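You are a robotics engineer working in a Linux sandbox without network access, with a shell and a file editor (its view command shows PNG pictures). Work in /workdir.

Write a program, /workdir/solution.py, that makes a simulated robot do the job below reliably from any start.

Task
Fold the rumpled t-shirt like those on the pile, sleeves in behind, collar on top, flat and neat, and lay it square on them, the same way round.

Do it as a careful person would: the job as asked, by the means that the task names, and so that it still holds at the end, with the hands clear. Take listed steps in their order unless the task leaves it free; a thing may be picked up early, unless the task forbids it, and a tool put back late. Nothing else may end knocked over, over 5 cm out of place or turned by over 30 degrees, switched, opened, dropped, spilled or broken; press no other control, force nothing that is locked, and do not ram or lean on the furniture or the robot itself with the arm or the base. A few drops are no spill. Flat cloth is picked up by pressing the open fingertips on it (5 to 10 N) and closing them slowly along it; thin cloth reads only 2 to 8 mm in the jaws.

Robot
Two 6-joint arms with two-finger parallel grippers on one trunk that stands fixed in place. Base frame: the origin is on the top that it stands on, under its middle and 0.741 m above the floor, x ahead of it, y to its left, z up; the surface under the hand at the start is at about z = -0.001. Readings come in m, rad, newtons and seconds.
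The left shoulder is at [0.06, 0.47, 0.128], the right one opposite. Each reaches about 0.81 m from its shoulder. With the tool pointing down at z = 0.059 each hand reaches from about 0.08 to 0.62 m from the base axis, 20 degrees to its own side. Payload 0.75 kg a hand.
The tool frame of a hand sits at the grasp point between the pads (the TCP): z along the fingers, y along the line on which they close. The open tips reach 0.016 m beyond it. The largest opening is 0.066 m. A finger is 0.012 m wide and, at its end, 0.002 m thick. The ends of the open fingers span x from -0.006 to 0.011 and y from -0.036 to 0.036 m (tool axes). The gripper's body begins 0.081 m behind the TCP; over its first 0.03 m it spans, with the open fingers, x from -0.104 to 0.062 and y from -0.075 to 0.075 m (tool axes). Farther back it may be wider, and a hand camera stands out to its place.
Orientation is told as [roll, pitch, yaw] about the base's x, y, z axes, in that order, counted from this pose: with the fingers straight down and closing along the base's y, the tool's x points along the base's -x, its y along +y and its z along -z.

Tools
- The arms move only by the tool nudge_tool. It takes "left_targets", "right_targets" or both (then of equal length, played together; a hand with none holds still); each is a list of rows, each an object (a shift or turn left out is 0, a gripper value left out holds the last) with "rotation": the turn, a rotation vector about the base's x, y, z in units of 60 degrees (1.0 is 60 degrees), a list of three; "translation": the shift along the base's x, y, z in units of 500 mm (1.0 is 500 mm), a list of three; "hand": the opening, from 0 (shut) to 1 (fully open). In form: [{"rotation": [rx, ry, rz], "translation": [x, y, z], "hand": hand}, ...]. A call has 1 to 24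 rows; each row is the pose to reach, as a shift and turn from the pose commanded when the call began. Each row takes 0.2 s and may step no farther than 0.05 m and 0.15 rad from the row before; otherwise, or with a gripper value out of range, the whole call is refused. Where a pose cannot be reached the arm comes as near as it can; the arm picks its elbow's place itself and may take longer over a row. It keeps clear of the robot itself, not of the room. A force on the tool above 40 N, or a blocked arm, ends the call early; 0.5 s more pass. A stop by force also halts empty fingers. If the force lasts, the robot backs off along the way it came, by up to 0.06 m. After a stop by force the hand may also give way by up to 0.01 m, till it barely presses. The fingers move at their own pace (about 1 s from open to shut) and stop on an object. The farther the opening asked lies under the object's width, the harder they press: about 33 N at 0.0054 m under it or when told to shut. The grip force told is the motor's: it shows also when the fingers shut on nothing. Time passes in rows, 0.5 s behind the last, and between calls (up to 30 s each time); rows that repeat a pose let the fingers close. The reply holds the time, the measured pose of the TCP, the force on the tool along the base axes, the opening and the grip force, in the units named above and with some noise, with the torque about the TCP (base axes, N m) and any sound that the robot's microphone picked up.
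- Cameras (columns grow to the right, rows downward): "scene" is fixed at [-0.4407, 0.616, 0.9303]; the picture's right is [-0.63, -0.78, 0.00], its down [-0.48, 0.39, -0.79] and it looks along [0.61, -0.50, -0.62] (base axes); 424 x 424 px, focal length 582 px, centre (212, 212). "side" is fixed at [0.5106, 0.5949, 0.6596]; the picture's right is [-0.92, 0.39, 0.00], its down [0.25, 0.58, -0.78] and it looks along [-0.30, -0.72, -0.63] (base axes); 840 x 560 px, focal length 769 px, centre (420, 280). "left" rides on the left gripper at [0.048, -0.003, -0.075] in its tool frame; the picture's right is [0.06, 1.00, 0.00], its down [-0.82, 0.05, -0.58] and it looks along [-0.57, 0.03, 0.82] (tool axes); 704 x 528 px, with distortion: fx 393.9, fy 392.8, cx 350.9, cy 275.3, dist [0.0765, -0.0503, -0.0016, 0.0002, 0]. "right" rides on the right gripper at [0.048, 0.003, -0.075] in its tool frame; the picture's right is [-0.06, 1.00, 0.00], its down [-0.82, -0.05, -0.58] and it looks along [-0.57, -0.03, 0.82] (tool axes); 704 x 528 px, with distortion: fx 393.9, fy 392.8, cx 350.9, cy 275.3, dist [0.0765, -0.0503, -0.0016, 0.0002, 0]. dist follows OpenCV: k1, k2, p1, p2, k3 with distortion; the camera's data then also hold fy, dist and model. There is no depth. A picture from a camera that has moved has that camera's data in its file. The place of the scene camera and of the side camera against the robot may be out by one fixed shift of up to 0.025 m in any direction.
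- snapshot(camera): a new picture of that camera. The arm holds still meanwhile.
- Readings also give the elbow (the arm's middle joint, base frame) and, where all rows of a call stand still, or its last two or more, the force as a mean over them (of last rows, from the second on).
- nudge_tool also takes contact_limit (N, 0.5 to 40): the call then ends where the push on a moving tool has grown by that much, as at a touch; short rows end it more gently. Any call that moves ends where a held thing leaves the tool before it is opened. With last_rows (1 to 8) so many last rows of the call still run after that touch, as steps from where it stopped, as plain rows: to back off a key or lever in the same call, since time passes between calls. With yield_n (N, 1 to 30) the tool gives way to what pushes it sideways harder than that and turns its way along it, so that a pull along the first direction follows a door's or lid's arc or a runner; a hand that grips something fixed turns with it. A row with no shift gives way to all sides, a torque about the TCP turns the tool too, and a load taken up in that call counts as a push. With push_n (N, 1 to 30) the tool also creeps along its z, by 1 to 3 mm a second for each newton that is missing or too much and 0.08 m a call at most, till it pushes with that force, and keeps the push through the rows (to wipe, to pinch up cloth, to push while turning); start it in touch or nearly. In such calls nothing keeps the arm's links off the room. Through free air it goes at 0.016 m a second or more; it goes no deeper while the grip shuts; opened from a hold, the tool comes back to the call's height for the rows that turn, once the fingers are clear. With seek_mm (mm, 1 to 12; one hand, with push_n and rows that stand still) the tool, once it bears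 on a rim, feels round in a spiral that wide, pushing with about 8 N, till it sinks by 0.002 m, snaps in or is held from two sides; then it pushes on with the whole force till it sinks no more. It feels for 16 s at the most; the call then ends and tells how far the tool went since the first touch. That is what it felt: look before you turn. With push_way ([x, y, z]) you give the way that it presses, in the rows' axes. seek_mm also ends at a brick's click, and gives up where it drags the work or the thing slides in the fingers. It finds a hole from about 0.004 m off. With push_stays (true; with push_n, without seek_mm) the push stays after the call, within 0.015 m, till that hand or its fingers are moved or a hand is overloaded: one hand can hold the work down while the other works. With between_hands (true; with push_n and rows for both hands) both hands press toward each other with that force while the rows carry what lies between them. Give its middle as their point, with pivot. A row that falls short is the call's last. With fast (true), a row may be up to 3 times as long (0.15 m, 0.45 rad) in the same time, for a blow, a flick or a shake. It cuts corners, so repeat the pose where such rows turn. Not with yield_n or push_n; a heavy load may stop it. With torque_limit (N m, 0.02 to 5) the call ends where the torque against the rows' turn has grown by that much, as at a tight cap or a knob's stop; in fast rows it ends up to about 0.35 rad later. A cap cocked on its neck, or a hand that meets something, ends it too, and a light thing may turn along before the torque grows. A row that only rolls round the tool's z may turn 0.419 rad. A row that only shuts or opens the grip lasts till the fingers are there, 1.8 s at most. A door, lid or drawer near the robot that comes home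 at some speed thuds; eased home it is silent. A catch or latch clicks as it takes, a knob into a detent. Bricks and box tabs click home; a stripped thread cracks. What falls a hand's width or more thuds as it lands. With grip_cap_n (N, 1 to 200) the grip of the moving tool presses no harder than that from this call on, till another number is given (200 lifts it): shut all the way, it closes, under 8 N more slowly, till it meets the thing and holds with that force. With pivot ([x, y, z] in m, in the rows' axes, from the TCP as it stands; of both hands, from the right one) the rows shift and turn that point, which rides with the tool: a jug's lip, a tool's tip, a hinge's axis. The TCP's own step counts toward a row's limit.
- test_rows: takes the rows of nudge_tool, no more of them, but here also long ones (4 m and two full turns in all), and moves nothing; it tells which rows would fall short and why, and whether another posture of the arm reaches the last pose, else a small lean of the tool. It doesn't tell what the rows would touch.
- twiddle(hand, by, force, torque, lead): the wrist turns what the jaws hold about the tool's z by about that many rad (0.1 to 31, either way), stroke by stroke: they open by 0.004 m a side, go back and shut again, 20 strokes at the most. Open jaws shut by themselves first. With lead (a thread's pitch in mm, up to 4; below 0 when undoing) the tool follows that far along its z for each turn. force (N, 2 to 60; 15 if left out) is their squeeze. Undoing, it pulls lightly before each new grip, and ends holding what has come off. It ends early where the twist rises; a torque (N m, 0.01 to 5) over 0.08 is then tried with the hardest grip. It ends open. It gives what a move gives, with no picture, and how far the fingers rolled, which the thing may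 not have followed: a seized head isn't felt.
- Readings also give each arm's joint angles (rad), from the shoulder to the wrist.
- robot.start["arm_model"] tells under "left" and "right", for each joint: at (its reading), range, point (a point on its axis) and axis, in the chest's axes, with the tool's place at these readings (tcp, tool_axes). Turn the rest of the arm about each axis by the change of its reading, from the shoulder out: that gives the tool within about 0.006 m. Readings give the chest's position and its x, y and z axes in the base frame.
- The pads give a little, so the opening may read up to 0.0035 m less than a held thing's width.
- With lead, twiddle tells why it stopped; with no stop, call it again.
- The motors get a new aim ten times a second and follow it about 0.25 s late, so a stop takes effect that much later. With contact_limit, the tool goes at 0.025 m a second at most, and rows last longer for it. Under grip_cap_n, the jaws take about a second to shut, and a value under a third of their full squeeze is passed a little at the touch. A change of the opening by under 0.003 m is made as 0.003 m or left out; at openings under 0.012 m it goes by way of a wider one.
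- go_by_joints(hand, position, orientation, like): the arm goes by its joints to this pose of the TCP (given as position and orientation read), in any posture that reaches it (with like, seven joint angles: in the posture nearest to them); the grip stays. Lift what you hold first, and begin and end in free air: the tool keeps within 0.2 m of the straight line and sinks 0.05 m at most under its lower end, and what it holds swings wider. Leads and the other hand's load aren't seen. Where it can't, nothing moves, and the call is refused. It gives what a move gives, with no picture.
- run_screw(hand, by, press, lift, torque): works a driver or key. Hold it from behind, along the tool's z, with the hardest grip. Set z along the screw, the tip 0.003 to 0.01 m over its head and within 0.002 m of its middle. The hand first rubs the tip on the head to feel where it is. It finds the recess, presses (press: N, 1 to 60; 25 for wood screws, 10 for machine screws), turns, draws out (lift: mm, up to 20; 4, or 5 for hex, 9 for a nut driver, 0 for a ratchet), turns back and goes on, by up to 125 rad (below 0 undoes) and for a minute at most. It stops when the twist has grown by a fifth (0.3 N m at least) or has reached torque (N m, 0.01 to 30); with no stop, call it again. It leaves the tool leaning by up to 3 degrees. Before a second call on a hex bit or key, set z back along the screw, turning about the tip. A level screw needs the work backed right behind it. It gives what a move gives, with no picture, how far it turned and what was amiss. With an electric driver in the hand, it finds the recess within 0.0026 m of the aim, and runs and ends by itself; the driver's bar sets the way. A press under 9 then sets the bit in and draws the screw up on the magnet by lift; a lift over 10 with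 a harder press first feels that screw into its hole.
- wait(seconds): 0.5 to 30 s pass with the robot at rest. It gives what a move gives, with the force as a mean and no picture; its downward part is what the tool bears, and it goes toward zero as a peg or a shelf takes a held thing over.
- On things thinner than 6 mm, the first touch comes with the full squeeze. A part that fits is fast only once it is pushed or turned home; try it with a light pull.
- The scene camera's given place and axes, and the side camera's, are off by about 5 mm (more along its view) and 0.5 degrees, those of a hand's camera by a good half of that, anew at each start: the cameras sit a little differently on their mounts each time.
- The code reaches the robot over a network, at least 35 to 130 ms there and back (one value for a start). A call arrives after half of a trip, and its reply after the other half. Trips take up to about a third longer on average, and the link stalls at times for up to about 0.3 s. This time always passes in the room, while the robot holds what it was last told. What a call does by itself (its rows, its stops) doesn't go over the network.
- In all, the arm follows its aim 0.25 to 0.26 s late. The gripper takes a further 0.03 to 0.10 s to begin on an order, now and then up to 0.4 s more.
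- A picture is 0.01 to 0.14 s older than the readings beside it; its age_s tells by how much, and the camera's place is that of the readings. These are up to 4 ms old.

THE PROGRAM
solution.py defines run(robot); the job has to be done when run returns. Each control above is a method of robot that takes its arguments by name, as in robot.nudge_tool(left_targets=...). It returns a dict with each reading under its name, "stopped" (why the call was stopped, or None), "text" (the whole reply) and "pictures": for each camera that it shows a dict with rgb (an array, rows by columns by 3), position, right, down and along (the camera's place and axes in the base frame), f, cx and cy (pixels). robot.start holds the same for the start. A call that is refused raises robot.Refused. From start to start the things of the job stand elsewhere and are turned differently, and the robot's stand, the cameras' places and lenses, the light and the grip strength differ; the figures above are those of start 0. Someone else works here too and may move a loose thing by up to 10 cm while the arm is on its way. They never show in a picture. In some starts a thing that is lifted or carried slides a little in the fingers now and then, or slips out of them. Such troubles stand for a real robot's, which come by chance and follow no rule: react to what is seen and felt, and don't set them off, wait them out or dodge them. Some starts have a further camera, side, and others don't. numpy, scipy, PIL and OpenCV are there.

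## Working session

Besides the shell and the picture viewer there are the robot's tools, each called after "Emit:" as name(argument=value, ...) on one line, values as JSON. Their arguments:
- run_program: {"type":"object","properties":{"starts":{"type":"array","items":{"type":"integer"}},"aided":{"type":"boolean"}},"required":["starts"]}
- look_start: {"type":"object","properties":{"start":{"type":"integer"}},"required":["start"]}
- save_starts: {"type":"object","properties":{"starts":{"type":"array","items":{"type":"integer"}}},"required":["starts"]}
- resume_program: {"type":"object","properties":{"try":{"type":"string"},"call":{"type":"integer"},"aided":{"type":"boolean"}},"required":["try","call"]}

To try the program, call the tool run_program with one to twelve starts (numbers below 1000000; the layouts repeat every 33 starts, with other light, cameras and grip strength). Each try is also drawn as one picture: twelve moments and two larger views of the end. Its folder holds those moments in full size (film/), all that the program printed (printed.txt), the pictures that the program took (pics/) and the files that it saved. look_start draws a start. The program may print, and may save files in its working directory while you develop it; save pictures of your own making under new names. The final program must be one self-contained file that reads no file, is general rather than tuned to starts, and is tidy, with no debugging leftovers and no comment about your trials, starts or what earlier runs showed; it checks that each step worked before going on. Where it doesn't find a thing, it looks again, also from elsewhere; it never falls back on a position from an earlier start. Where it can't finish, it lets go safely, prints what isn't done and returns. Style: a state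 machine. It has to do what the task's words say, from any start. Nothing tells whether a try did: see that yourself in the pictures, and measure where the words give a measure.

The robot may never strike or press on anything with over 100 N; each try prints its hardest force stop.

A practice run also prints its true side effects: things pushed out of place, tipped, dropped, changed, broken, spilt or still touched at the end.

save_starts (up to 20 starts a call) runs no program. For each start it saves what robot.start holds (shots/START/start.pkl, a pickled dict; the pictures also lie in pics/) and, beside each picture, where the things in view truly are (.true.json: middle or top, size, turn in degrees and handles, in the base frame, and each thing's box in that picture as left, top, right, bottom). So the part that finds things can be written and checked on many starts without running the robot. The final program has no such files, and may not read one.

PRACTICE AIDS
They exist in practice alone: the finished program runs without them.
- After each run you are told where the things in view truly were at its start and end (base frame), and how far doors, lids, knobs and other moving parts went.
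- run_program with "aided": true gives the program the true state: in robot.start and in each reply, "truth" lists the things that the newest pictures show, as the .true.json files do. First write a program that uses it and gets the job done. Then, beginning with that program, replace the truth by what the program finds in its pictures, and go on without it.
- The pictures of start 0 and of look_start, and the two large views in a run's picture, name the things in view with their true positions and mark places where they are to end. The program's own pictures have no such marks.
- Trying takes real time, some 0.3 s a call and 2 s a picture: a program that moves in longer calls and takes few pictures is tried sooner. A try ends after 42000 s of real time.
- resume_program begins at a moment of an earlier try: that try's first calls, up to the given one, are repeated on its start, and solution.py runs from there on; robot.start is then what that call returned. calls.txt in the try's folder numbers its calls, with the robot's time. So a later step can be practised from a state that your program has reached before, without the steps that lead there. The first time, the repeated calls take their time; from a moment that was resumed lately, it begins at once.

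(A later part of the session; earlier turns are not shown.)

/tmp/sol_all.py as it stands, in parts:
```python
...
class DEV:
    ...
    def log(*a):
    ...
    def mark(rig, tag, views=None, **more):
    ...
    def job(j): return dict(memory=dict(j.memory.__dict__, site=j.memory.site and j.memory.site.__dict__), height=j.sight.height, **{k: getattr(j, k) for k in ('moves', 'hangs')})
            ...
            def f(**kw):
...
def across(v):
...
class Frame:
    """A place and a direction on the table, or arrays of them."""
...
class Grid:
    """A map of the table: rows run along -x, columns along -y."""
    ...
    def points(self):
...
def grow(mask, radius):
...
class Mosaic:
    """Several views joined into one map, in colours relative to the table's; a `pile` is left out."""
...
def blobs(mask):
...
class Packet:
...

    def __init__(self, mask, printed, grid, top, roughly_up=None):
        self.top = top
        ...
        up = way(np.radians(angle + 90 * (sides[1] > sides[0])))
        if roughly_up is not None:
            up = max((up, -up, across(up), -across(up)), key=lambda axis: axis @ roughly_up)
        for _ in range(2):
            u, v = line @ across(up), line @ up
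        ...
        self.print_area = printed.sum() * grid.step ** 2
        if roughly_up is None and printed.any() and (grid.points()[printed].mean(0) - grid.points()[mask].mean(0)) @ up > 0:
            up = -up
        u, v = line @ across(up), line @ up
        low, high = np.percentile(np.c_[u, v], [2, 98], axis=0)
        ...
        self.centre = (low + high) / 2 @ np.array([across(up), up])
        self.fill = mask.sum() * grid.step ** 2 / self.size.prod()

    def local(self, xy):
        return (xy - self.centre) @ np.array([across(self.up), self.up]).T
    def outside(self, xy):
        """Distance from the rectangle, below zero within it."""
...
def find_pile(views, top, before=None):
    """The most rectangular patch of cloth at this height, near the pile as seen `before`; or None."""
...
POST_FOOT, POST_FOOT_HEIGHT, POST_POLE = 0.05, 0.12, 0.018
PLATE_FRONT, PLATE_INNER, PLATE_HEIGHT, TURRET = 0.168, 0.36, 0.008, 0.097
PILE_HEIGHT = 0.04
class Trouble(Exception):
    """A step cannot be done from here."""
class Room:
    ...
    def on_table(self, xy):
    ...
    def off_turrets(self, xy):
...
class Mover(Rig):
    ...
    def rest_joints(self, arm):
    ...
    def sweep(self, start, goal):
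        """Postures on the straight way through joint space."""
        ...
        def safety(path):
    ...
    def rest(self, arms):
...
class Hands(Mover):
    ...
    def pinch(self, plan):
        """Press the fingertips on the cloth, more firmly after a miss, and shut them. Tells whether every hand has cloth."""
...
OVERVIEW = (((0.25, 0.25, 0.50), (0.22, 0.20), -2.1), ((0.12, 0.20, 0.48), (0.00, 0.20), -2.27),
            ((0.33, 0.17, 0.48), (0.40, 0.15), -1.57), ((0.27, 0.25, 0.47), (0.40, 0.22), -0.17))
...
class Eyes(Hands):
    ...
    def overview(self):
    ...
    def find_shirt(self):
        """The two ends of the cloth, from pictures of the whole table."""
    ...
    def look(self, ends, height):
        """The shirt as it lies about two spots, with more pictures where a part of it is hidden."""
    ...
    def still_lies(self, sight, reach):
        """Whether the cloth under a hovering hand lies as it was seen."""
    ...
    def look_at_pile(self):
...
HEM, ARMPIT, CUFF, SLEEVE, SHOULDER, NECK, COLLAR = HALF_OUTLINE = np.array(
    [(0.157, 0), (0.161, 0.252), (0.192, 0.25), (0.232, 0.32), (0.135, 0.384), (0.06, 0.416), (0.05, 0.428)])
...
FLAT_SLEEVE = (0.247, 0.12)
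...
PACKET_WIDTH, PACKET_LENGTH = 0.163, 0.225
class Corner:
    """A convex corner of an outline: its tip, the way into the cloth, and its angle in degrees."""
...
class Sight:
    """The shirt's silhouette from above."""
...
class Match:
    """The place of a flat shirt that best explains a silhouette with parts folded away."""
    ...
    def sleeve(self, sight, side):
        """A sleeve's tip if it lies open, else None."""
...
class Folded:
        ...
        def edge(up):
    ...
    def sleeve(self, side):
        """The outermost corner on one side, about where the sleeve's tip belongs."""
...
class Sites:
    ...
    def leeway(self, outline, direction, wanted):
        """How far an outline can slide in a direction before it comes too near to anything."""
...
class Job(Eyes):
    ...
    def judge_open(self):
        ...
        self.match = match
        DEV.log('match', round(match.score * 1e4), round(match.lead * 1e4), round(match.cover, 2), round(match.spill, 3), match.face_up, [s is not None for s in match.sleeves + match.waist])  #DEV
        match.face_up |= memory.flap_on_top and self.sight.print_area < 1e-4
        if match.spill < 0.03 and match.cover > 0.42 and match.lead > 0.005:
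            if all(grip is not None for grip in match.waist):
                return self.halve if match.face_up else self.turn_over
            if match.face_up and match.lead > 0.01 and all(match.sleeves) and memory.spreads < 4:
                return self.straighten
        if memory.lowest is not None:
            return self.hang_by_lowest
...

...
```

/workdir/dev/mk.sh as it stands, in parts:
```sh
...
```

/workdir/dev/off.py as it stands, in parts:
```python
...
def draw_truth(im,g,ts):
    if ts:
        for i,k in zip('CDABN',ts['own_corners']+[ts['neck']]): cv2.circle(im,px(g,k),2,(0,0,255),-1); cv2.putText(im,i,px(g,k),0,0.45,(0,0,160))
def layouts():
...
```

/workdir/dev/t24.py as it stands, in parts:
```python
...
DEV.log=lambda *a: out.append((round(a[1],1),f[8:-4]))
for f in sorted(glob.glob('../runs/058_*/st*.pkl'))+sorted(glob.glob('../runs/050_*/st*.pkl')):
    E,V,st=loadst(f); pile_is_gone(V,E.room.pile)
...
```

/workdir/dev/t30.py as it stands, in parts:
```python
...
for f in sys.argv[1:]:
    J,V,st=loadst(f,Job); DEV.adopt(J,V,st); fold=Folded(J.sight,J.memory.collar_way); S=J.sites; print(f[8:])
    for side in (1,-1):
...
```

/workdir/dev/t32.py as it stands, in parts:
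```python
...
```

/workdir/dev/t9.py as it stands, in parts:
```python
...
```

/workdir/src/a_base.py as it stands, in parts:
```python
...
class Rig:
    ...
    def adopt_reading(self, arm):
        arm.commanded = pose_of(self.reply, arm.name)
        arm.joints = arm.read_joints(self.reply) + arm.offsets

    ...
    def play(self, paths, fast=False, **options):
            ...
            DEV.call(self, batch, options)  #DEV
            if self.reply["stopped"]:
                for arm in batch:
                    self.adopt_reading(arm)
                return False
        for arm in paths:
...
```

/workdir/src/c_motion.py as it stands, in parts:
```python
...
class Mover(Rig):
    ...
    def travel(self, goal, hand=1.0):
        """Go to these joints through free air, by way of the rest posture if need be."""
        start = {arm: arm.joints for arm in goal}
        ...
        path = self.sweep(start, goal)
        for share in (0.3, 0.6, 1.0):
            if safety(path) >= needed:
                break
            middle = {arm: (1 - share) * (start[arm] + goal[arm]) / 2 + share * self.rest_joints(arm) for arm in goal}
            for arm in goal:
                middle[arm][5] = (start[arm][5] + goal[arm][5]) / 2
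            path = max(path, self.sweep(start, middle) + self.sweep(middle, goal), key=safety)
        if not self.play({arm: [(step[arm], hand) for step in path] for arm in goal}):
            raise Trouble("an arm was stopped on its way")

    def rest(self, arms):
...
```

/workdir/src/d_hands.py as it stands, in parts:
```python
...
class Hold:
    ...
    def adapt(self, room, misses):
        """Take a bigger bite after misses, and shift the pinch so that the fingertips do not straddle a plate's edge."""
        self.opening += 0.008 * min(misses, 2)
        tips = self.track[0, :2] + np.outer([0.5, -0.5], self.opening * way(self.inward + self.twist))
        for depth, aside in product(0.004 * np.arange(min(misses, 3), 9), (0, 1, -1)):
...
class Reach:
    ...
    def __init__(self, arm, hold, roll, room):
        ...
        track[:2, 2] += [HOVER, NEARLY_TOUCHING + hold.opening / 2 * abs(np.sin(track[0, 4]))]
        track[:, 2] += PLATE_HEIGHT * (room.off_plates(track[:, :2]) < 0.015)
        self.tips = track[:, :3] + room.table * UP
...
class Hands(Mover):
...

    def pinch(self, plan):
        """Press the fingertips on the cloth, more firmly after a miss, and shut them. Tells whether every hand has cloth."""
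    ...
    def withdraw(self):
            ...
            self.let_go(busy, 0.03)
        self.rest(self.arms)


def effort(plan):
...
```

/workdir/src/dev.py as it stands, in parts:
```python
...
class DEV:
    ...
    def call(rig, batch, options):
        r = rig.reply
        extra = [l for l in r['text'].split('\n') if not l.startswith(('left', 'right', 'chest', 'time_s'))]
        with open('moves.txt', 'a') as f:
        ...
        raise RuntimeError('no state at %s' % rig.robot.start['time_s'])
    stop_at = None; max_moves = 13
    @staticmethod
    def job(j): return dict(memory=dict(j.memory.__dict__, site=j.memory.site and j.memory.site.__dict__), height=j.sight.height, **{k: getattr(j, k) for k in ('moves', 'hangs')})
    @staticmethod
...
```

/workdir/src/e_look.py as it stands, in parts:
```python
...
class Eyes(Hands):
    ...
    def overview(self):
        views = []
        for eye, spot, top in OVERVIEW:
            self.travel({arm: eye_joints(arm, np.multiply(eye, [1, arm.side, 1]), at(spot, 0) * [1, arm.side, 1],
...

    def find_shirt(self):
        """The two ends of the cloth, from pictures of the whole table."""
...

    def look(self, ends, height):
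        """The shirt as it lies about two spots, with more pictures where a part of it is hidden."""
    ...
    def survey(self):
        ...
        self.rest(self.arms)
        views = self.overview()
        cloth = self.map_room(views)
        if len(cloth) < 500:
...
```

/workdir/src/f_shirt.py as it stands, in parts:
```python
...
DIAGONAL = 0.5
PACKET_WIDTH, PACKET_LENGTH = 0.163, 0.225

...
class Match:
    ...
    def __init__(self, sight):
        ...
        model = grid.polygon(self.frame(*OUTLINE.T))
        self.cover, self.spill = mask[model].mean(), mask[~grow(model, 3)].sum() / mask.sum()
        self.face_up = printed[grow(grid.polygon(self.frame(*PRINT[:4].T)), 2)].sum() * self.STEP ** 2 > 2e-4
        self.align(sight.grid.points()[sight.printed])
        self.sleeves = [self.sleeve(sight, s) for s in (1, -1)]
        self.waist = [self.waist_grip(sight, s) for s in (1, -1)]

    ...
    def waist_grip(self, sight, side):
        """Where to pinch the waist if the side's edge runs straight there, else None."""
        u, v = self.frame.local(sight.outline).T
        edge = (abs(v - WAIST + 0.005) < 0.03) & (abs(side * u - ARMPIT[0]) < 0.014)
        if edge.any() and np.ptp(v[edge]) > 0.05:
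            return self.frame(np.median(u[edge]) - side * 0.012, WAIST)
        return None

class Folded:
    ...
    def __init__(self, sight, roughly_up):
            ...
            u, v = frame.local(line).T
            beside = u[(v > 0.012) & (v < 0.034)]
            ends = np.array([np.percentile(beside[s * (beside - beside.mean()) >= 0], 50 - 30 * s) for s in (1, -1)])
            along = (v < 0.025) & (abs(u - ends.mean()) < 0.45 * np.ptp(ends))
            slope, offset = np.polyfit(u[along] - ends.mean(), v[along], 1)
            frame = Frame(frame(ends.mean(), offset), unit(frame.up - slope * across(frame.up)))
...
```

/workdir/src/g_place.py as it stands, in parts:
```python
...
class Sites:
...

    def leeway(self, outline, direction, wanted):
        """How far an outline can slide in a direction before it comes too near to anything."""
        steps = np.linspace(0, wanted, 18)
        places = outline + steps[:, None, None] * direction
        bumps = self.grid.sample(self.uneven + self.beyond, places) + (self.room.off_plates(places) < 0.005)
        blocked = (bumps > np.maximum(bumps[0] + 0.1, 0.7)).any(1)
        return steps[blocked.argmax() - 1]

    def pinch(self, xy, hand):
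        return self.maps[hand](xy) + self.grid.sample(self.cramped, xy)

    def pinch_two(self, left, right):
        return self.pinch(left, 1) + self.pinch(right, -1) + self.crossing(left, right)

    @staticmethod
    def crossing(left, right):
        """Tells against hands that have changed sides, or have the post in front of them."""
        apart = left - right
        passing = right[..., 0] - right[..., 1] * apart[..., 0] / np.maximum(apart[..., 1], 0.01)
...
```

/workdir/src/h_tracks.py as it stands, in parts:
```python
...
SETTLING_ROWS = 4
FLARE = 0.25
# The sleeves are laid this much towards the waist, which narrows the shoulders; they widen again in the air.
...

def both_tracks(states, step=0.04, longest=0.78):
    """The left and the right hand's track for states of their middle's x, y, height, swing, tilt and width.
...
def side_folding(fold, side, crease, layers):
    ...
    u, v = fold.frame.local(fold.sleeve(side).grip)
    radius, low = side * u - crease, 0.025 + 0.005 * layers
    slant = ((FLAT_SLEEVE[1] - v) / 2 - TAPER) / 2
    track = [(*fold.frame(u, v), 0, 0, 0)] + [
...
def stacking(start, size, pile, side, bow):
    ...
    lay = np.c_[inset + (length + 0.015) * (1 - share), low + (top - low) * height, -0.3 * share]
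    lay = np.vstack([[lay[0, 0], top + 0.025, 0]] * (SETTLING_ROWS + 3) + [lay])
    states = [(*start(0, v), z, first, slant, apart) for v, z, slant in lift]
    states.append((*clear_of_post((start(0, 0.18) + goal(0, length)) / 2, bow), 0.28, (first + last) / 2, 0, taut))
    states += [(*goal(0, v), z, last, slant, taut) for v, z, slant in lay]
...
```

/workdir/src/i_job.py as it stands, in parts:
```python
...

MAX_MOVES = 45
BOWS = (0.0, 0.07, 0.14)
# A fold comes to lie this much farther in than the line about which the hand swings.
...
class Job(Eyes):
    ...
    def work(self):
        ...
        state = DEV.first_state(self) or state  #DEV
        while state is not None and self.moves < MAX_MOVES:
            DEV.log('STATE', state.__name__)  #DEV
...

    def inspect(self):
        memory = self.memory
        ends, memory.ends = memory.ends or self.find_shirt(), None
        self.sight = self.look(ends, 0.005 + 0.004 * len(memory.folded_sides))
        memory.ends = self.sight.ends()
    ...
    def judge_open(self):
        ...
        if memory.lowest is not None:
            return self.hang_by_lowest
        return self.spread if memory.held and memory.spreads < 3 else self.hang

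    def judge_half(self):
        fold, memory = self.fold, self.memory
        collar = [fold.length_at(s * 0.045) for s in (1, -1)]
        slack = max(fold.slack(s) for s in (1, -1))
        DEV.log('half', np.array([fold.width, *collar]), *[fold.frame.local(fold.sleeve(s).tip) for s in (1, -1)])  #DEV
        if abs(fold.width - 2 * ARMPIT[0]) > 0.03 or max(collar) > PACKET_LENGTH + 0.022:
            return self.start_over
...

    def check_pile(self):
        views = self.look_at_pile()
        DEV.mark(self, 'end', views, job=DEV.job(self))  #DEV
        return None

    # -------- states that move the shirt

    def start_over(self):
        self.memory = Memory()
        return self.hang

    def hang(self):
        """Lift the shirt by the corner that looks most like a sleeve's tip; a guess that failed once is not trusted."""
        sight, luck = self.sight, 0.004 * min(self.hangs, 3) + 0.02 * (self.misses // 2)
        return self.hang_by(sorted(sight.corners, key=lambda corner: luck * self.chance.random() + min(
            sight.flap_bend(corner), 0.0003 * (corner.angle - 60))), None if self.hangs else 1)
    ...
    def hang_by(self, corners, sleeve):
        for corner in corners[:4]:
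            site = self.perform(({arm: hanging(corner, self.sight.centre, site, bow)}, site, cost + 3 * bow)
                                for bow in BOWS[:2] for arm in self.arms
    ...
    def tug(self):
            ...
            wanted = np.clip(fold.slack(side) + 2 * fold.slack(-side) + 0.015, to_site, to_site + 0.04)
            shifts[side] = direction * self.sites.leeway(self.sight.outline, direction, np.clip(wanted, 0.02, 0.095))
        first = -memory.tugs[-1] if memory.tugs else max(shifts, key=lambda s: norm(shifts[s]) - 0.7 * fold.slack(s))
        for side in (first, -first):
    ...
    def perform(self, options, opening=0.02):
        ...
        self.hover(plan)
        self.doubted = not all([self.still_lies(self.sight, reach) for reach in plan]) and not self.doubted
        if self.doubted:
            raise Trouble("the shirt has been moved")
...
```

```bash
cd /workdir/dev; cat ed.py; sed -n 1,30p ../src/a_base.py; cat > /tmp/e1.py <<'E'
from ed import *
sub('a_base','''            if self.reply["stopped"]:
                for arm in batch:
                    self.adopt_reading(arm)
''','''            if self.reply["stopped"] or max(norm(pose_of(self.reply, arm.name)[0] - arm.commanded[0]) for arm in batch) > 0.055:
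                for arm in batch:
                    self.adopt_reading(arm)
''')
sub('a_base','''        arm.commanded = pose_of(self.reply, arm.name)
''','''        arm.commanded, arm.anchored = pose_of(self.reply, arm.name), False
''')
sub('dev',"if not l.startswith(('left', 'right', 'chest', 'time_s'))","if not l.startswith(('left_', 'right_', 'chest', 'time_s'))")
sub('c_motion','''        for share in (0.3, 0.6, 1.0):
            if safety(path) >= needed:
                break
            middle = {arm: (1 - share) * (start[arm] + goal[arm]) / 2 + share * self.rest_joints(arm) for arm in goal}
            for arm in goal:
                middle[arm][5] = (start[arm][5] + goal[arm][5]) / 2
            path = max(path, self.sweep(start, middle) + self.sweep(middle, goal), key=safety)
        if not self.play({arm: [(step[arm], hand) for step in path] for arm in goal}):
            raise Trouble("an arm was stopped on its way")
''','''        for facing, share in product((None, goal, start), (0.3, 0.6, 1.0)):
            if safety(path) >= needed:
                break
            middle = {arm: (1 - share) * (start[arm] + goal[arm]) / 2 + share * self.rest_joints(arm) for arm in goal}
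            for arm in goal:
                middle[arm][[0, 5]] = (facing or middle)[arm][0], (start[arm][5] + goal[arm][5]) / 2
            path = max(path, self.sweep(start, middle) + self.sweep(middle, goal), key=safety)
        if safety(path) < needed: DEV.log('unsafe', round(safety(path), 3), round(needed, 3))  #DEV
        if safety(path) < needed - 0.015 or not self.play({arm: [(step[arm], hand) for step in path] for arm in goal}):
            raise Trouble("an arm's way is not free")
''')
sub('c_motion','by way of the rest posture if need be','drawing the arms in on the way if need be')
sub('d_hands','''        """Take a bigger bite after misses, and shift the pinch so that the fingertips do not straddle a plate's edge."""
        self.opening += 0.008 * min(misses, 2)
''','''        """After misses, take a bigger bite with the outer finger lower. Keep the fingertips from straddling a plate's edge."""
        self.opening += 0.008 * min(misses, 2)
        self.track[0, 4] = self.track[0, 4] or 0.25 * (misses % 2)
''')
between('g_place','    def leeway(','    def pinch(self','''    def leeway(self, outline, direction, wanted):
        """How far an outline can slide in a direction before it comes too near to anything."""
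        steps, room = np.linspace(0, wanted, 18), self.room
        places = outline + steps[:, None, None] * direction
        gaps = np.min([room.on_table(places) + 0.012, room.pile.outside(places) - 0.014,
                       norm(places) - POST_FOOT - 0.01, room.off_turrets(places) - 0.012], 2)
        blocked = (gaps < np.minimum(gaps[:, :1] - 0.003, 0)).any(0)
        return steps[blocked.argmax() - 1]

    def pull(self, outline, grip, direction, wanted):
        """The best shift, about in a direction, for an outline that is pulled at `grip` and is to be pinched there again."""
        turns, shares = np.array(list(product((0, 0.25, -0.25, 0.5, -0.5), (1, 0.75, 0.5)))).T
        lengths = shares * [self.leeway(outline, way(heading(direction) + turn), wanted) for turn in turns]
        shifts = lengths[:, None] * way(heading(direction) + turns)
        cramped = np.minimum(self.pinch(grip + shifts, 1), self.pinch(grip + shifts, -1))
        return shifts[np.argmax(lengths * (1 - 1.5 * turns ** 2) - 0.02 * cramped)]

''')
sub('f_shirt','''        self.sleeves = [self.sleeve(sight, s) for s in (1, -1)]
''','''        u, v = self.frame.local(sight.outline).T
        seams = [(abs(s * u - ARMPIT[0]) < 0.014) & (v > 0) & (v < ARMPIT[1]) for s in (1, -1)]
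        self.seam_length = 0.01 * min(len(np.unique(v[seam] // 0.01)) for seam in seams)
        self.sleeves = [self.sleeve(sight, s) for s in (1, -1)]
''')
sub('f_shirt','PACKET_WIDTH, PACKET_LENGTH = 0.163, 0.225','PACKET_WIDTH, PACKET_LENGTH = 0.157, 0.225')
sub('h_tracks','''    radius, low = side * u - crease, 0.025 + 0.005 * layers
''','''    # About half of a sleeve's slack comes out on the way.
    slack = max(FLAT_SLEEVE[0] - ARMPIT[0] - 0.015 - (side * u - fold.width / 2), 0)
    radius, low = side * u - crease + slack / 4, 0.025 + 0.005 * layers
''')
sub('h_tracks','FLARE = 0.25','FLARE = 0.17')
sub('h_tracks','''    lay = np.vstack([[lay[0, 0], top + 0.025, 0]] * (SETTLING_ROWS + 3) + [lay])
''','''    lay = np.vstack([[0.16, 0.29, 0]] + [[lay[0, 0], top + 0.025, 0]] * (SETTLING_ROWS + 3) + [lay])
''')
sub('h_tracks','(start(0, 0.18) + goal(0, length)) / 2','(start(0, 0.18) + goal(0, 0.16)) / 2')
sub('i_job','''            shifts[side] = direction * self.sites.leeway(self.sight.outline, direction, np.clip(wanted, 0.02, 0.095))
''','''            shifts[side] = self.sites.pull(self.sight.outline, tip, direction, np.clip(wanted, 0.02, 0.095))
''')
E
python /tmp/e1.py 2>&1 || PYTHONPATH=. python /tmp/e1.py
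cat > t33.py <<'E'
from off import *
# seam length vs truth: is it a T?
DEV.quiet=True
from multiprocessing import Pool
def one(f):
    st=pickle.load(open(f,'rb'))
    if st['tag']!='inspect' or st['job']['memory'].get('collar_way') is not None or not st['truth'] or len(st['job']['memory']['held'])<2: return
    E,V,st=loadst(f); S=Sight(V,E.room); M=Match(S); C,D,A,B=np.array(st['truth']['own_corners'])[:,:2]
    T=norm(C-D)>0.26 and norm(A-B)>0.36
    held=[h[0] for h in st['job']['memory']['held']]
    return (T,round(M.seam_length,2),f[8:].replace('_start',':').replace('/st',':')[:-4],round(M.spill,3),round(M.lead*1e4),round(min(M.frame.local(h)[1] for h in held),2),sum(w is not None for w in M.waist))
R=[r for r in Pool(2).map(one,sorted(glob.glob('../runs/071_*/st*.pkl')+glob.glob('../runs/058_*/st*.pkl'))) if r]
for r in sorted(R): print(*r,end=' | ')
E
python t33.py | sed 's/True/T/g;s/False/F/g;s/ 0\./ ./g'
```

```text
def sub(f,a,b):
    f='/workdir/'+f; s=open(f).read(); assert s.count(a)==1,(f,a,s.count(a)); open(f,'w').write(s.replace(a,b))
def between(f,a,b,new):
    f='/workdir/'+f; s=open(f).read(); i=s.index(a); j=s.index(b,i+1) if b else len(s); open(f,'w').write(s[:i]+new+s[j:])
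from contextlib import suppress
from functools import lru_cache
from itertools import product

import cv2
import numpy as np
from scipy import ndimage
from scipy.optimize import least_squares
from scipy.spatial.transform import Rotation

cv2.setNumThreads(1)

# ---------------------------------------------------------------- geometry

UP = np.array([0.0, 0.0, 1.0])


def rot_about(k, angle):
    matrix = np.zeros(np.shape(angle) + (3, 3))
    i, j = (k + 1) % 3, (k + 2) % 3
    matrix[..., k, k] = 1
    matrix[..., i, i] = matrix[..., j, j] = np.cos(angle)
    matrix[..., j, i] = np.sin(angle)
    matrix[..., i, j] = -matrix[..., j, i]
    return matrix


def rot_x(angle):
    return rot_about(0, angle)

Traceback (most recent call last):
  File "/tmp/e1.py", line 1, in <module>
    from ed import *
ModuleNotFoundError: No module named 'ed'Traceback (most recent call last):
  File "/tmp/e1.py", line 2, in <module>
    sub('a_base','''            if self.reply["stopped"]:
    ~~~^^^^^^^^^^^^^^^^^^^^^^^^^^^^^^^^^^^^^^^^^^^^^^^^^^
                    for arm in batch:
                    ^^^^^^^^^^^^^^^^^
    ...<3 lines>...
                        self.adopt_reading(arm)
                        ^^^^^^^^^^^^^^^^^^^^^^^
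    ''')
    ^^^^
  File "/workdir/dev/ed.py", line 2, in sub
    f='/workdir/'+f; s=open(f).read(); assert s.count(a)==1,(f,a,s.count(a)); open(f,'w').write(s.replace(a,b))
                       ~~~~^^^
FileNotFoundError: [Errno 2] No such file or directory: '/workdir/a_base'
multiprocessing.pool.RemoteTraceback: 
"""
AttributeError: 'Match' object has no attribute 'seam_length'
"""

The above exception was the direct cause of the following exception:

AttributeError: 'Match' object has no attribute 'seam_length'
```

```bash
cd /workdir/dev; cat > ed.py <<'E'
def path(f): return '/workdir/'+(f if '/' in f else 'src/'+f+'.py')
def sub(f,a,b):
    f=path(f); s=open(f).read(); assert s.count(a)==1,(f,a,s.count(a)); open(f,'w').write(s.replace(a,b))
def between(f,a,b,new):
    f=path(f); s=open(f).read(); i=s.index(a); j=s.index(b,i+1) if b else len(s); open(f,'w').write(s[:i]+new+s[j:])
E
cp -r ../src /workdir/dev/src_071; PYTHONPATH=. python /tmp/e1.py && python t33.py | sed 's/True/T/g;s/False/F/g;s/ 0\./ ./g'
```

```text
F .0 058:10:06 .0 90 .01 1 | F .0 058:10:07 .0 130 .02 1 | F .0 058:26:12 .001 6 -0.0 1 | F .0 058:26:13 .002 21 -0.01 1 | F .0 071:7:11 .007 32 -0.02 1 | F .02 058:26:11 .003 5 .07 1 | F .02 058:26:16 .003 131 .0 1 | F .03 071:10:10 .0 20 -0.02 1 | T .0 058:2:03 .0 4 .27 1 | T .0 058:5:03 .006 55 .05 1 | T .0 058:6:03 .002 75 .04 1 | T .0 071:0:03 .006 47 .04 1 | T .0 071:10:12 .0 40 .05 1 | T .0 071:26:03 .006 58 .05 1 | T .0 071:29:13 .007 75 .05 1 | T .0 071:2:11 .009 94 .05 1 | T .0 071:2:12 .008 91 .05 1 | T .0 071:2:13 .008 91 .05 1 | T .0 071:5:03 .007 56 .05 1 | T .0 071:7:12 .002 82 .04 1 | T .02 058:2:04 .0 11 .27 1 | T .02 071:10:07 .006 9 .04 1 | T .1 058:12:03 .021 111 .25 1 | T .13 058:29:03 .003 67 .32 2 | T .13 071:29:03 .003 76 .31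 2 | T .13 071:29:14 .003 39 .3 2 | T .14 058:10:10 .024 107 .26 1 | T .14 071:7:13 .039 24 .22 1 | T .16 058:12:04 .005 242 .29 2 | T .16 071:13:03 .003 162 .31 2 | T .16 071:7:03 .002 97 .31 2 | T .17 058:31:03 .004 190 .31 2 | T .18 058:10:11 .012 175 .28 2 | T .18 058:25:03 .002 237 .3 2 | T .18 071:10:06 .036 41 .26 1 | T .18 071:10:08 .001 119 .25 2 | T .19 058:15:03 .005 199 .28 2 | T .2 058:8:03 .024 147 .26 1 | T .21 071:10:11 .02 18 .25 1 | T .23 058:19:03 .001 320 .3 2 | T .23 058:8:04 .008 230 .27 2 | T .23 071:2:03 .006 186 .29 2 | T .23 071:4:03 .003 143 .31 2 | T .24 058:5:04 .007 79 .25 2 | T .24 071:0:04 .009 77 .26 2 | T .24 071:3:03 .004 357 .31 2 | T .25 058:6:04 .001 96 .29 2 | T .25 071:1:03 .008 239 .29 2 | T .26 058:26:03 .003 315 .3 2 | T .26 058:26:17 .005 80 .3 2 | T .26 071:20:03 .001 326 .32 2 | T .26 071:26:04 .002 96 .29 2 | T .26 071:5:04 .001 81 .27 2 | 
```

```bash
cd /workdir/dev; cat > /tmp/e2.py <<'E'
from ed import *
sub('i_job','''        if match.spill < 0.03 and match.cover > 0.42 and match.lead > 0.005:
            if all(grip is not None for grip in match.waist):
                return self.halve if match.face_up else self.turn_over
            if match.face_up and match.lead > 0.01 and all(match.sleeves) and memory.spreads < 4:
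                return self.straighten
''','''        laid_by_sleeves = sum(match.frame.local(place)[1] > WAIST for place, _ in memory.held) == 2
        if match.seam_length > 0.08 and match.spill < 0.06 and (match.lead > 0.005 or laid_by_sleeves):
            if not match.face_up:
                return self.turn_over
            if match.spill < 0.03 and all(grip is not None for grip in match.waist):
                return self.halve
            if all(match.sleeves) and memory.spreads < 4:
                return self.straighten
''')
sub('i_job',"round(match.cover, 2), ","round(match.seam_length, 2), ")
sub('f_shirt','''        self.cover, self.spill = mask[model].mean(), mask[~grow(model, 3)].sum() / mask.sum()
''','''        self.spill = mask[~grow(model, 3)].sum() / mask.sum()
''')
sub('dev/t9.py','M.cover','M.seam_length')
sub('f_shirt','''            beside = u[(v > 0.012) & (v < 0.034)]
''','''            beside = u[(v > 0.012) & (v < 0.034)]
            if len(beside) < 8:
                raise Trouble("the shirt has no straight fold")
''')
sub('f_shirt','''            along = (v < 0.025) & (abs(u - ends.mean()) < 0.45 * np.ptp(ends))
''','''            along = abs(u - ends.mean()) < max(0.45 * np.ptp(ends), 0.01)
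            along &= v < np.percentile(v[along], 25) + 0.025
''')
open('/workdir/src/f_shirt.py','a').write('''
class Stack:
    """The topmost shirt of the pile: how high its print lies above the pile as it was, and where the print
    and the edges are in the pile's axes."""

    def __init__(self, views, pile):
        grid = Grid(pile.centre - 0.2, pile.centre + 0.2, 0.002)
        places = pile.local(grid.points())

        def seen_by_all(height):
            solid, pale = np.ones((2,) + grid.shape, bool)
            for view in views:
                mosaic = Mosaic([view], grid, pile.top + height)
                solid &= ndimage.binary_fill_holes(grow(grow(mosaic.red, 6), -6)) | grow(~mosaic.seen, 4)
                pale &= ~mosaic.red
            return grow(grow(solid, -2), 2), pale & grow(solid, -3) & (pile.outside(grid.points()) < 0.01)

        self.rise = max(np.arange(-0.008, 0.06, 0.004), key=lambda height: seen_by_all(height)[1].sum())
        printed = places[seen_by_all(self.rise)[1]]
        self.print_area = len(printed) * grid.step ** 2
        self.print_middle = printed.mean(0) if len(printed) else np.zeros(2)
        cloth = np.vstack([places[blob] for blob in blobs(seen_by_all(0.02)[0])[:1]] + [(0, 0)])
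        self.low, self.high = cloth.min(0), cloth.max(0)

''')
E
PYTHONPATH=. python /tmp/e2.py; cat > t34.py <<'E'
from off import *
for f in sys.argv[1:]:
    E,V,st=loadst(f); t=time.time(); K=Stack(V,E.room.pile); P=E.room.pile
    print(f[8:],'rise',round(K.rise*1e3),'print',round(K.print_area*1e4),'/',round(P.print_area*1e4),np.round(K.print_middle*1e3),'box',np.round(K.low*1e3),np.round(K.high*1e3),np.round((K.high-K.low)*1e3),'pile',np.round(P.size*1e3),round(time.time()-t,1))
E
python t34.py $(for s in 26 5 0 1 3 4 13 20; do ls ../runs/071_start$s/st*.pkl | tail -1; done;for s in 6 8 10 12 15 19 25 31; do ls ../runs/058_start$s/st*.pkl | tail -1; done)
```

```text
071_start26/st11.pkl rise 28 print 21 / 41 [-15. -36.] box [-113. -116.] [112.  93.] [225. 208.] pile [184. 222.] 0.7
071_start5/st10.pkl rise 28 print 28 / 42 [ -5. -55.] box [-105. -125.] [98. 99.] [203. 224.] pile [181. 219.] 0.6
071_start0/st12.pkl rise 24 print 26 / 41 [ -9. -45.] box [-117. -114.] [ 97. 108.] [214. 222.] pile [182. 220.] 0.7
071_start1/st11.pkl rise 24 print 29 / 41 [ 13. -56.] box [ -97. -118.] [107.  98.] [204. 216.] pile [181. 219.] 0.7
071_start3/st11.pkl rise 28 print 32 / 41 [ -9. -40.] box [ -98. -110.] [ 99. 111.] [197. 222.] pile [184. 221.] 0.6
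071_start4/st09.pkl rise 32 print 26 / 41 [ 12. -45.] box [ -92. -102.] [114. 106.] [207. 208.] pile [182. 219.] 0.6
071_start13/st09.pkl rise 28 print 21 / 40 [ -8. -40.] box [-111. -105.] [105. 108.] [216. 213.] pile [183. 220.] 0.6
071_start20/st09.pkl rise 24 print 30 / 41 [-11. -39.] box [-105. -112.] [108. 110.] [213. 222.] pile [182. 221.] 0.6
058_start6/st10.pkl rise 32 print 27 / 43 [-13. -58.] box [ -90. -131.] [98. 95.] [188. 226.] pile [182. 219.] 0.6
058_start8/st09.pkl rise 16 print 26 / 41 [ -5. -67.] box [ -97. -137.] [111.  94.] [208. 231.] pile [182. 220.] 0.6
058_start10/st16.pkl rise 28 print 26 / 41 [ -4. -53.] box [-104. -124.] [105.  96.] [209. 220.] pile [182. 220.] 0.6
058_start12/st11.pkl rise 24 print 27 / 41 [ -5. -55.] box [ -95. -130.] [102.  94.] [196. 224.] pile [182. 220.] 0.6
058_start15/st08.pkl rise 28 print 29 / 42 [-11. -52.] box [-104. -111.] [104. 114.] [209. 225.] pile [181. 219.] 0.6
058_start19/st09.pkl rise 16 print 21 / 43 [ -3. -35.] box [-261. -169.] [99. 99.] [360. 268.] pile [182. 219.] 0.6
058_start25/st16.pkl rise 28 print 30 / 43 [ -9. -46.] box [-102. -114.] [ 95. 100.] [197. 215.] pile [183. 221.] 0.6
058_start31/st08.pkl rise 28 print 10 / 41 [  2. -40.] box [-105. -128.] [114.  94.] [219. 222.] pile [182. 220.] 0.6
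```

```bash
cd /workdir/dev; cat > /tmp/e3.py <<'E'
from ed import *
between('f_shirt','class Stack:',None,'''class Stack:
    """The topmost shirt of the pile: how high it lies above the pile as that was, and its print and edges in the pile's axes."""

    def __init__(self, views, pile):
        self.pile, grid = pile, Grid(pile.centre - 0.2, pile.centre + 0.2, 0.002)
        places = pile.local(grid.points())

        def votes(height):
            mosaics = [Mosaic([view], grid, pile.top + height) for view in views]
            solid = [ndimage.binary_fill_holes(grow(grow(mosaic.red, 6), -6)) for mosaic in mosaics]
            return np.sum([(cloth, grow(mosaic.seen, -4) & ~cloth, grow(cloth, -3) & mosaic.seen & ~mosaic.red)
                           for cloth, mosaic in zip(solid, mosaics)], 0)

        self.rise = max(np.arange(-0.008, 0.06, 0.004), key=lambda height: (votes(height)[2] ** 2).sum())
        cloth, _, pale = votes(self.rise)
        printed = pale / np.maximum(cloth, 1) * (pile.outside(grid.points()) < 0.01) + 1e-9
        self.print_area, self.print_middle = printed.sum() * grid.step ** 2, np.tensordot(printed, places) / printed.sum()
        cloth, bare, _ = votes(0.02)
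        hull = np.vstack([places[blob] for blob in blobs(grow(grow((cloth > 1) & (bare == 0), -2), 2))[:1]] + [(0, 0)])
        self.edges = np.array([-hull.min(0), hull.max(0)])

    def fault(self):
        """What is amiss, in words, or None."""
        pile = self.pile
        excess = self.edges - pile.size / 2 - EDGE_ROUNDING
        if not 0.01 < self.rise < 0.05 or self.print_area < 0.6 * pile.print_area:
            return "its front does not lie flat on top"
        if abs(excess.sum(0)).max() > TOLERANCE:
            return "it has not the size of the others"
        if abs(excess).max() > TOLERANCE or abs(self.print_middle - pile.print_middle).max() > TOLERANCE:
            return "it does not lie square on the others"
        return None

''')
sub('f_shirt','PACKET_WIDTH, PACKET_LENGTH = 0.157, 0.225\n','''PACKET_WIDTH, PACKET_LENGTH = 0.157, 0.225
TOLERANCE = 0.025
EDGE_ROUNDING = 0.002
''')
sub('b_vision','''        self.fill = mask.sum() * grid.step ** 2 / self.size.prod()
''','''        self.fill = mask.sum() * grid.step ** 2 / self.size.prod()
        self.print_middle = self.local(print_place)
''')
sub('b_vision','''        if roughly_up is None and printed.any() and (grid.points()[printed].mean(0) - grid.points()[mask].mean(0)) @ up > 0:
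            up = -up
''','''        print_place = grid.points()[printed if printed.any() else mask].mean(0)
        if (print_place - grid.points()[mask].mean(0)) @ up > 0:
            up = -up
''')
sub('b_vision','''        if roughly_up is not None:
            up = max((up, -up, across(up), -across(up)), key=lambda axis: axis @ roughly_up)
''','')
sub('b_vision','top, roughly_up=None)','top)')
E
PYTHONPATH=. python /tmp/e3.py; cat > t34.py <<'E'
from off import *
for f in sys.argv[1:]:
    E,V,st=loadst(f); P=E.room.pile; K=Stack(V,P); P.__dict__.setdefault('print_middle',np.array([-0.003,-0.045]))
    print(f[8:-9],'rise',round(K.rise*1e3),'print',round(K.print_area*1e4),'/',round(P.print_area*1e4),np.round(K.print_middle*1e3),np.round(P.print_middle*1e3),'box',*np.round(K.edges*1e3),np.round(K.edges.sum(0)*1e3),K.fault())
E
python t34.py $(for s in 26 5 0 1 3 4 13 20; do ls ../runs/071_start$s/st*.pkl | tail -1; done;for s in 8 19 31; do ls ../runs/058_start$s/st*.pkl | tail -1; done)
python - <<'E'
from off import *
DEV.quiet=True
for s in (0,3,13,29):
    E,V,st=loadst(f'../runs/071_start{s}/st05.pkl'); P=find_pile(V,E.room.pile.top,E.room.pile)
    if P: K=Stack(V,P); print(P.print_middle,P.size,P.print_area,K.rise,K.print_middle,K.print_area)
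E
```

```text
071_start26 rise 28 print 29 / 41 [-14. -40.] [ -3. -45.] box [111. 116.] [112.  93.] [224. 208.] it has not the size of the others
071_start5 rise 24 print 32 / 42 [ -5. -55.] [ -3. -45.] box [105. 125.] [98. 99.] [203. 224.] None
071_start0 rise 20 print 35 / 41 [-11. -51.] [ -3. -45.] box [117. 114.] [ 97. 108.] [214. 222.] it has not the size of the others
071_start1 rise 20 print 35 / 41 [ 14. -56.] [ -3. -45.] box [ 97. 118.] [107.  98.] [204. 216.] None
071_start3 rise 28 print 36 / 41 [ -9. -41.] [ -3. -45.] box [ 98. 110.] [ 99. 111.] [197. 222.] None
071_start4 rise 24 print 37 / 41 [ 10. -52.] [ -3. -45.] box [ 92. 102.] [114. 106.] [207. 208.] None
071_start13 rise 20 print 34 / 40 [-12. -55.] [ -3. -45.] box [111. 105.] [105. 108.] [216. 213.] it has not the size of the others
071_start20 rise 20 print 36 / 41 [-11. -41.] [ -3. -45.] box [105. 112.] [108. 110.] [213. 222.] it has not the size of the others
058_start8 rise 12 print 33 / 41 [ -4. -67.] [ -3. -45.] box [ 97. 137.] [111.  94.] [208. 231.] None
058_start19 rise 16 print 35 / 43 [ -5. -53.] [ -3. -45.] box [116. 107.] [99. 96.] [215. 204.] it has not the size of the others
058_start31 rise 28 print 20 / 41 [  1. -48.] [ -3. -45.] box [105. 128.] [114.  94.] [219. 222.] its front does not lie flat on top
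[-0.011 -0.053] [0.201 0.217] 0.0040479999999999995 -0.004 [-0.008 -0.054] 0.00415600016
```

```bash
cd /workdir/dev; cat > /tmp/e4.py <<'E'
from ed import *
sub('f_shirt','''        self.rise = max(np.arange(-0.008, 0.06, 0.004), key=lambda height: (votes(height)[2] ** 2).sum())
''','''        def agreement(height):
            pale = votes(height)[2]
            return (pale ** 2).sum() / (pale.sum() + 50)

        self.rise = max(np.arange(-0.008, 0.06, 0.004), key=agreement)
''')
sub('f_shirt','''        self.edges = np.array([-hull.min(0), hull.max(0)])
''','''        self.edges = np.array([-hull.min(0), hull.max(0)])
        self.bare = self.rise < 0.006 and self.print_area > 0.85 * pile.print_area
''')
between('e_look','    def find_shirt(','    def look(','')
sub('e_look','''        views = []
        for eye, spot, top in OVERVIEW:''','''        self.rest(self.arms)
        views = []
        for eye, spot, top in OVERVIEW:''')
sub('e_look','''        self.rest(self.arms)
        views = self.overview()
''','''        views = self.overview()
''')
sub('d_hands','''        track[:, 2] += PLATE_HEIGHT''','''        track[:2, 2] += (PILE_HEIGHT + 0.008) * (room.pile.outside(track[0, :2]) < 0)
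        track[:, 2] += PLATE_HEIGHT''')
sub('i_job','MAX_MOVES = 45\n','''MAX_MOVES = 75
MAX_TROUBLES_IN_A_ROW = 10
MOVES_FOR_A_NEW_TRY = 35
''')
sub('i_job','self.moves < MAX_MOVES:','self.moves < MAX_MOVES and len(self.troubles) < MAX_TROUBLES_IN_A_ROW:')
between('i_job','    def inspect(self):','        self.sight = self.look(','''    def search(self):
        """Look over the whole table; a shirt that is not there may have fallen on the pile."""
        views = self.overview()
        try:
            self.memory.ends = Sight(views, self.room).ends()
        except Trouble:
            return self.check_pile
        return self.inspect

    def inspect(self):
        memory = self.memory
        ends, memory.ends = memory.ends, None
        if ends is None:
            return self.search
''')
between('i_job','    def check_pile(self):','    # -------- states that move','''    def check_pile(self):
        self.memory, self.sight = Memory(), None
        views = self.look_at_pile()
        stack = Stack(views, self.room.pile)
        DEV.log('stack', np.round(stack.rise * 1e3), np.round(stack.print_area * 1e4), np.round((stack.print_middle - self.room.pile.print_middle) * 1e3), *np.round(stack.edges * 1e3), np.round(stack.edges.sum(0) * 1e3), stack.fault())  #DEV
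        DEV.mark(self, 'end', views, job=DEV.job(self))  #DEV
        if stack.bare:
            raise Trouble("the shirt is not to be seen")
        if stack.fault() and self.moves + MOVES_FOR_A_NEW_TRY < MAX_MOVES:
            return self.unstack
        print(f"Not done well: the t-shirt lies on the pile, but {stack.fault()}." if stack.fault()
              else "The t-shirt lies folded on the pile.")
        return None

''')
sub('dev',"height=j.sight.height","height=j.sight and j.sight.height")
sub('dev',"max_moves = 13","max_moves = 30")
sub('i_job','''        return self.hang

    def hang(self):''','''        return self.hang

    def unstack(self):
        """Lift the shirt off the pile by its neck, or, after a miss, by any other spot."""
        pile = self.room.pile
        spot = self.chance.uniform(-0.07, 0.07, 2) if self.misses else (0, 0.08)
        return self.hang_by([Corner(Frame(pile.centre, pile.up)(*spot), -pile.up, 90)], None)

    def hang(self):''')
sub('i_job','''        return self.hang_by(sorted(sight.corners, key=lambda corner: luck''','''        if not sight.corners:
            return self.check_pile
        return self.hang_by(sorted(sight.corners, key=lambda corner: luck''')
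sub('i_job','''            site = self.perform(({arm: hanging(corner, self.sight.centre, site, bow)}''','''            centre = (self.sight or self.room.pile).centre
            site = self.perform(({arm: hanging(corner, centre, site, bow)}''')
sub('i_job','''        self.doubted = not all([self.still_lies(self.sight, reach) for reach in plan]) and not self.doubted
''','''        self.doubted = self.sight and not self.doubted and not all(self.still_lies(self.sight, reach) for reach in plan)
''')
E
PYTHONPATH=. python /tmp/e4.py; ./mk.sh; python t32.py ../runs/071_start13/st08.pkl | grep -v "^  "; python dry.py ../runs/071_start29/st0{4,6}.pkl ../runs/071_start7/st0{4,6}.pkl ../runs/071_start2/st04.pkl ../runs/071_start10/st{06,11}.pkl ../runs/071_start29/st14.pkl ../runs/071_start0/st05.pkl | tr -d '\n' | sed 's/==/\n/g; s/array//g' | cut -c1-330
```

```text
judge_sides
sides [0.165 0.215] [0.085 0.087 0.087 0.084 0.082] [0.085 0.088 0.094 0.091 0.084]
stack
0.0 1.9308947495839872
0.07 1.931059703982966
0.14 1.955843665937981

 ../runs/071_start29/st04.pkljudge judge_half half [0.323 0.221 0.222] [0.208 0.1  ] [-0.175  0.104]tug plan 0.1 [('right', 0.1, ([ 0.19 , -0.321]), ([ 0.208, -0.377]), 9)]
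 ../runs/071_start29/st06.pkljudge judge_half half [0.323 0.224 0.23 ] [0.2   0.119] [-0.205  0.124]tug plan 0.11 [('right', 0.11, ([ 0.194, -0.353]), ([ 0.206, -0.388]), 7)]
 ../runs/071_start7/st04.pkljudge judge_half half [0.32  0.22  0.219] [0.243 0.12 ] [-0.192  0.075]tug plan 1.51 [('right', 1.51, ([ 0.154, -0.331]), ([ 0.156, -0.375]), 8)]
 ../runs/071_start7/st06.pkljudge judge_sides sides [0.236 0.227] [0.119 0.116 0.112 0.107 0.104] [0.12  0.173 0.167 0.132 0.123]fold_side plan 0.93 [('right', 0.93, ([ 0.18 , -0.355]), ([ 0.21 , -0.135]), 15)]
 ../runs/071_start2/st04.pkljudge judge_half half [0.324 0.216 0.223] [0.21 0.1 ] [-0.193  0.121]tug plan 0.12 [('left', 0.12, ([ 0.181, -0.113]), ([ 0.274, -0.092]), 11)]
 ../runs/071_start10/st06.pkljudge judge_open match 143 41 0.18 0.036 False [True, True, True, False]turn_over plan 2.19 [('left', 1.92, ([ 0.469, -0.022]), ([0.36 , 0.495]), 54)]
 ../runs/071_start10/st11.pkljudge judge_open match 148 18 0.21 0.02 False [True, True, False, True]straighten plan 1.01 [('left', 0.28, ([0.364, 0.417]), ([0.363, 0.409]), 41), ('right', 0.49, ([ 0.463, -0.021]), ([ 0.477, -0.019]), 41)]
 ../runs/071_start29/st14.pkljudge judge_open match 143 39 0.13 0.003 True [True, True, True, True]halve plan 1.42 [('right', 0.16, ([ 0.291, -0.281]), ([ 0.103, -0.28 ]), 31), ('left', 0.54, ([0.22 , 0.003]), ([0.179, 0.003]), 31)]
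 ../runs/071_start0/st05.pkljudge judge_half half [0.325 0.233 0.234] [0.241 0.115] [-0.184  0.135]tug plan 0.06 [('left', 0.06, ([ 0.176, -0.031]), ([ 0.152, -0.07 ]), 7)]
```

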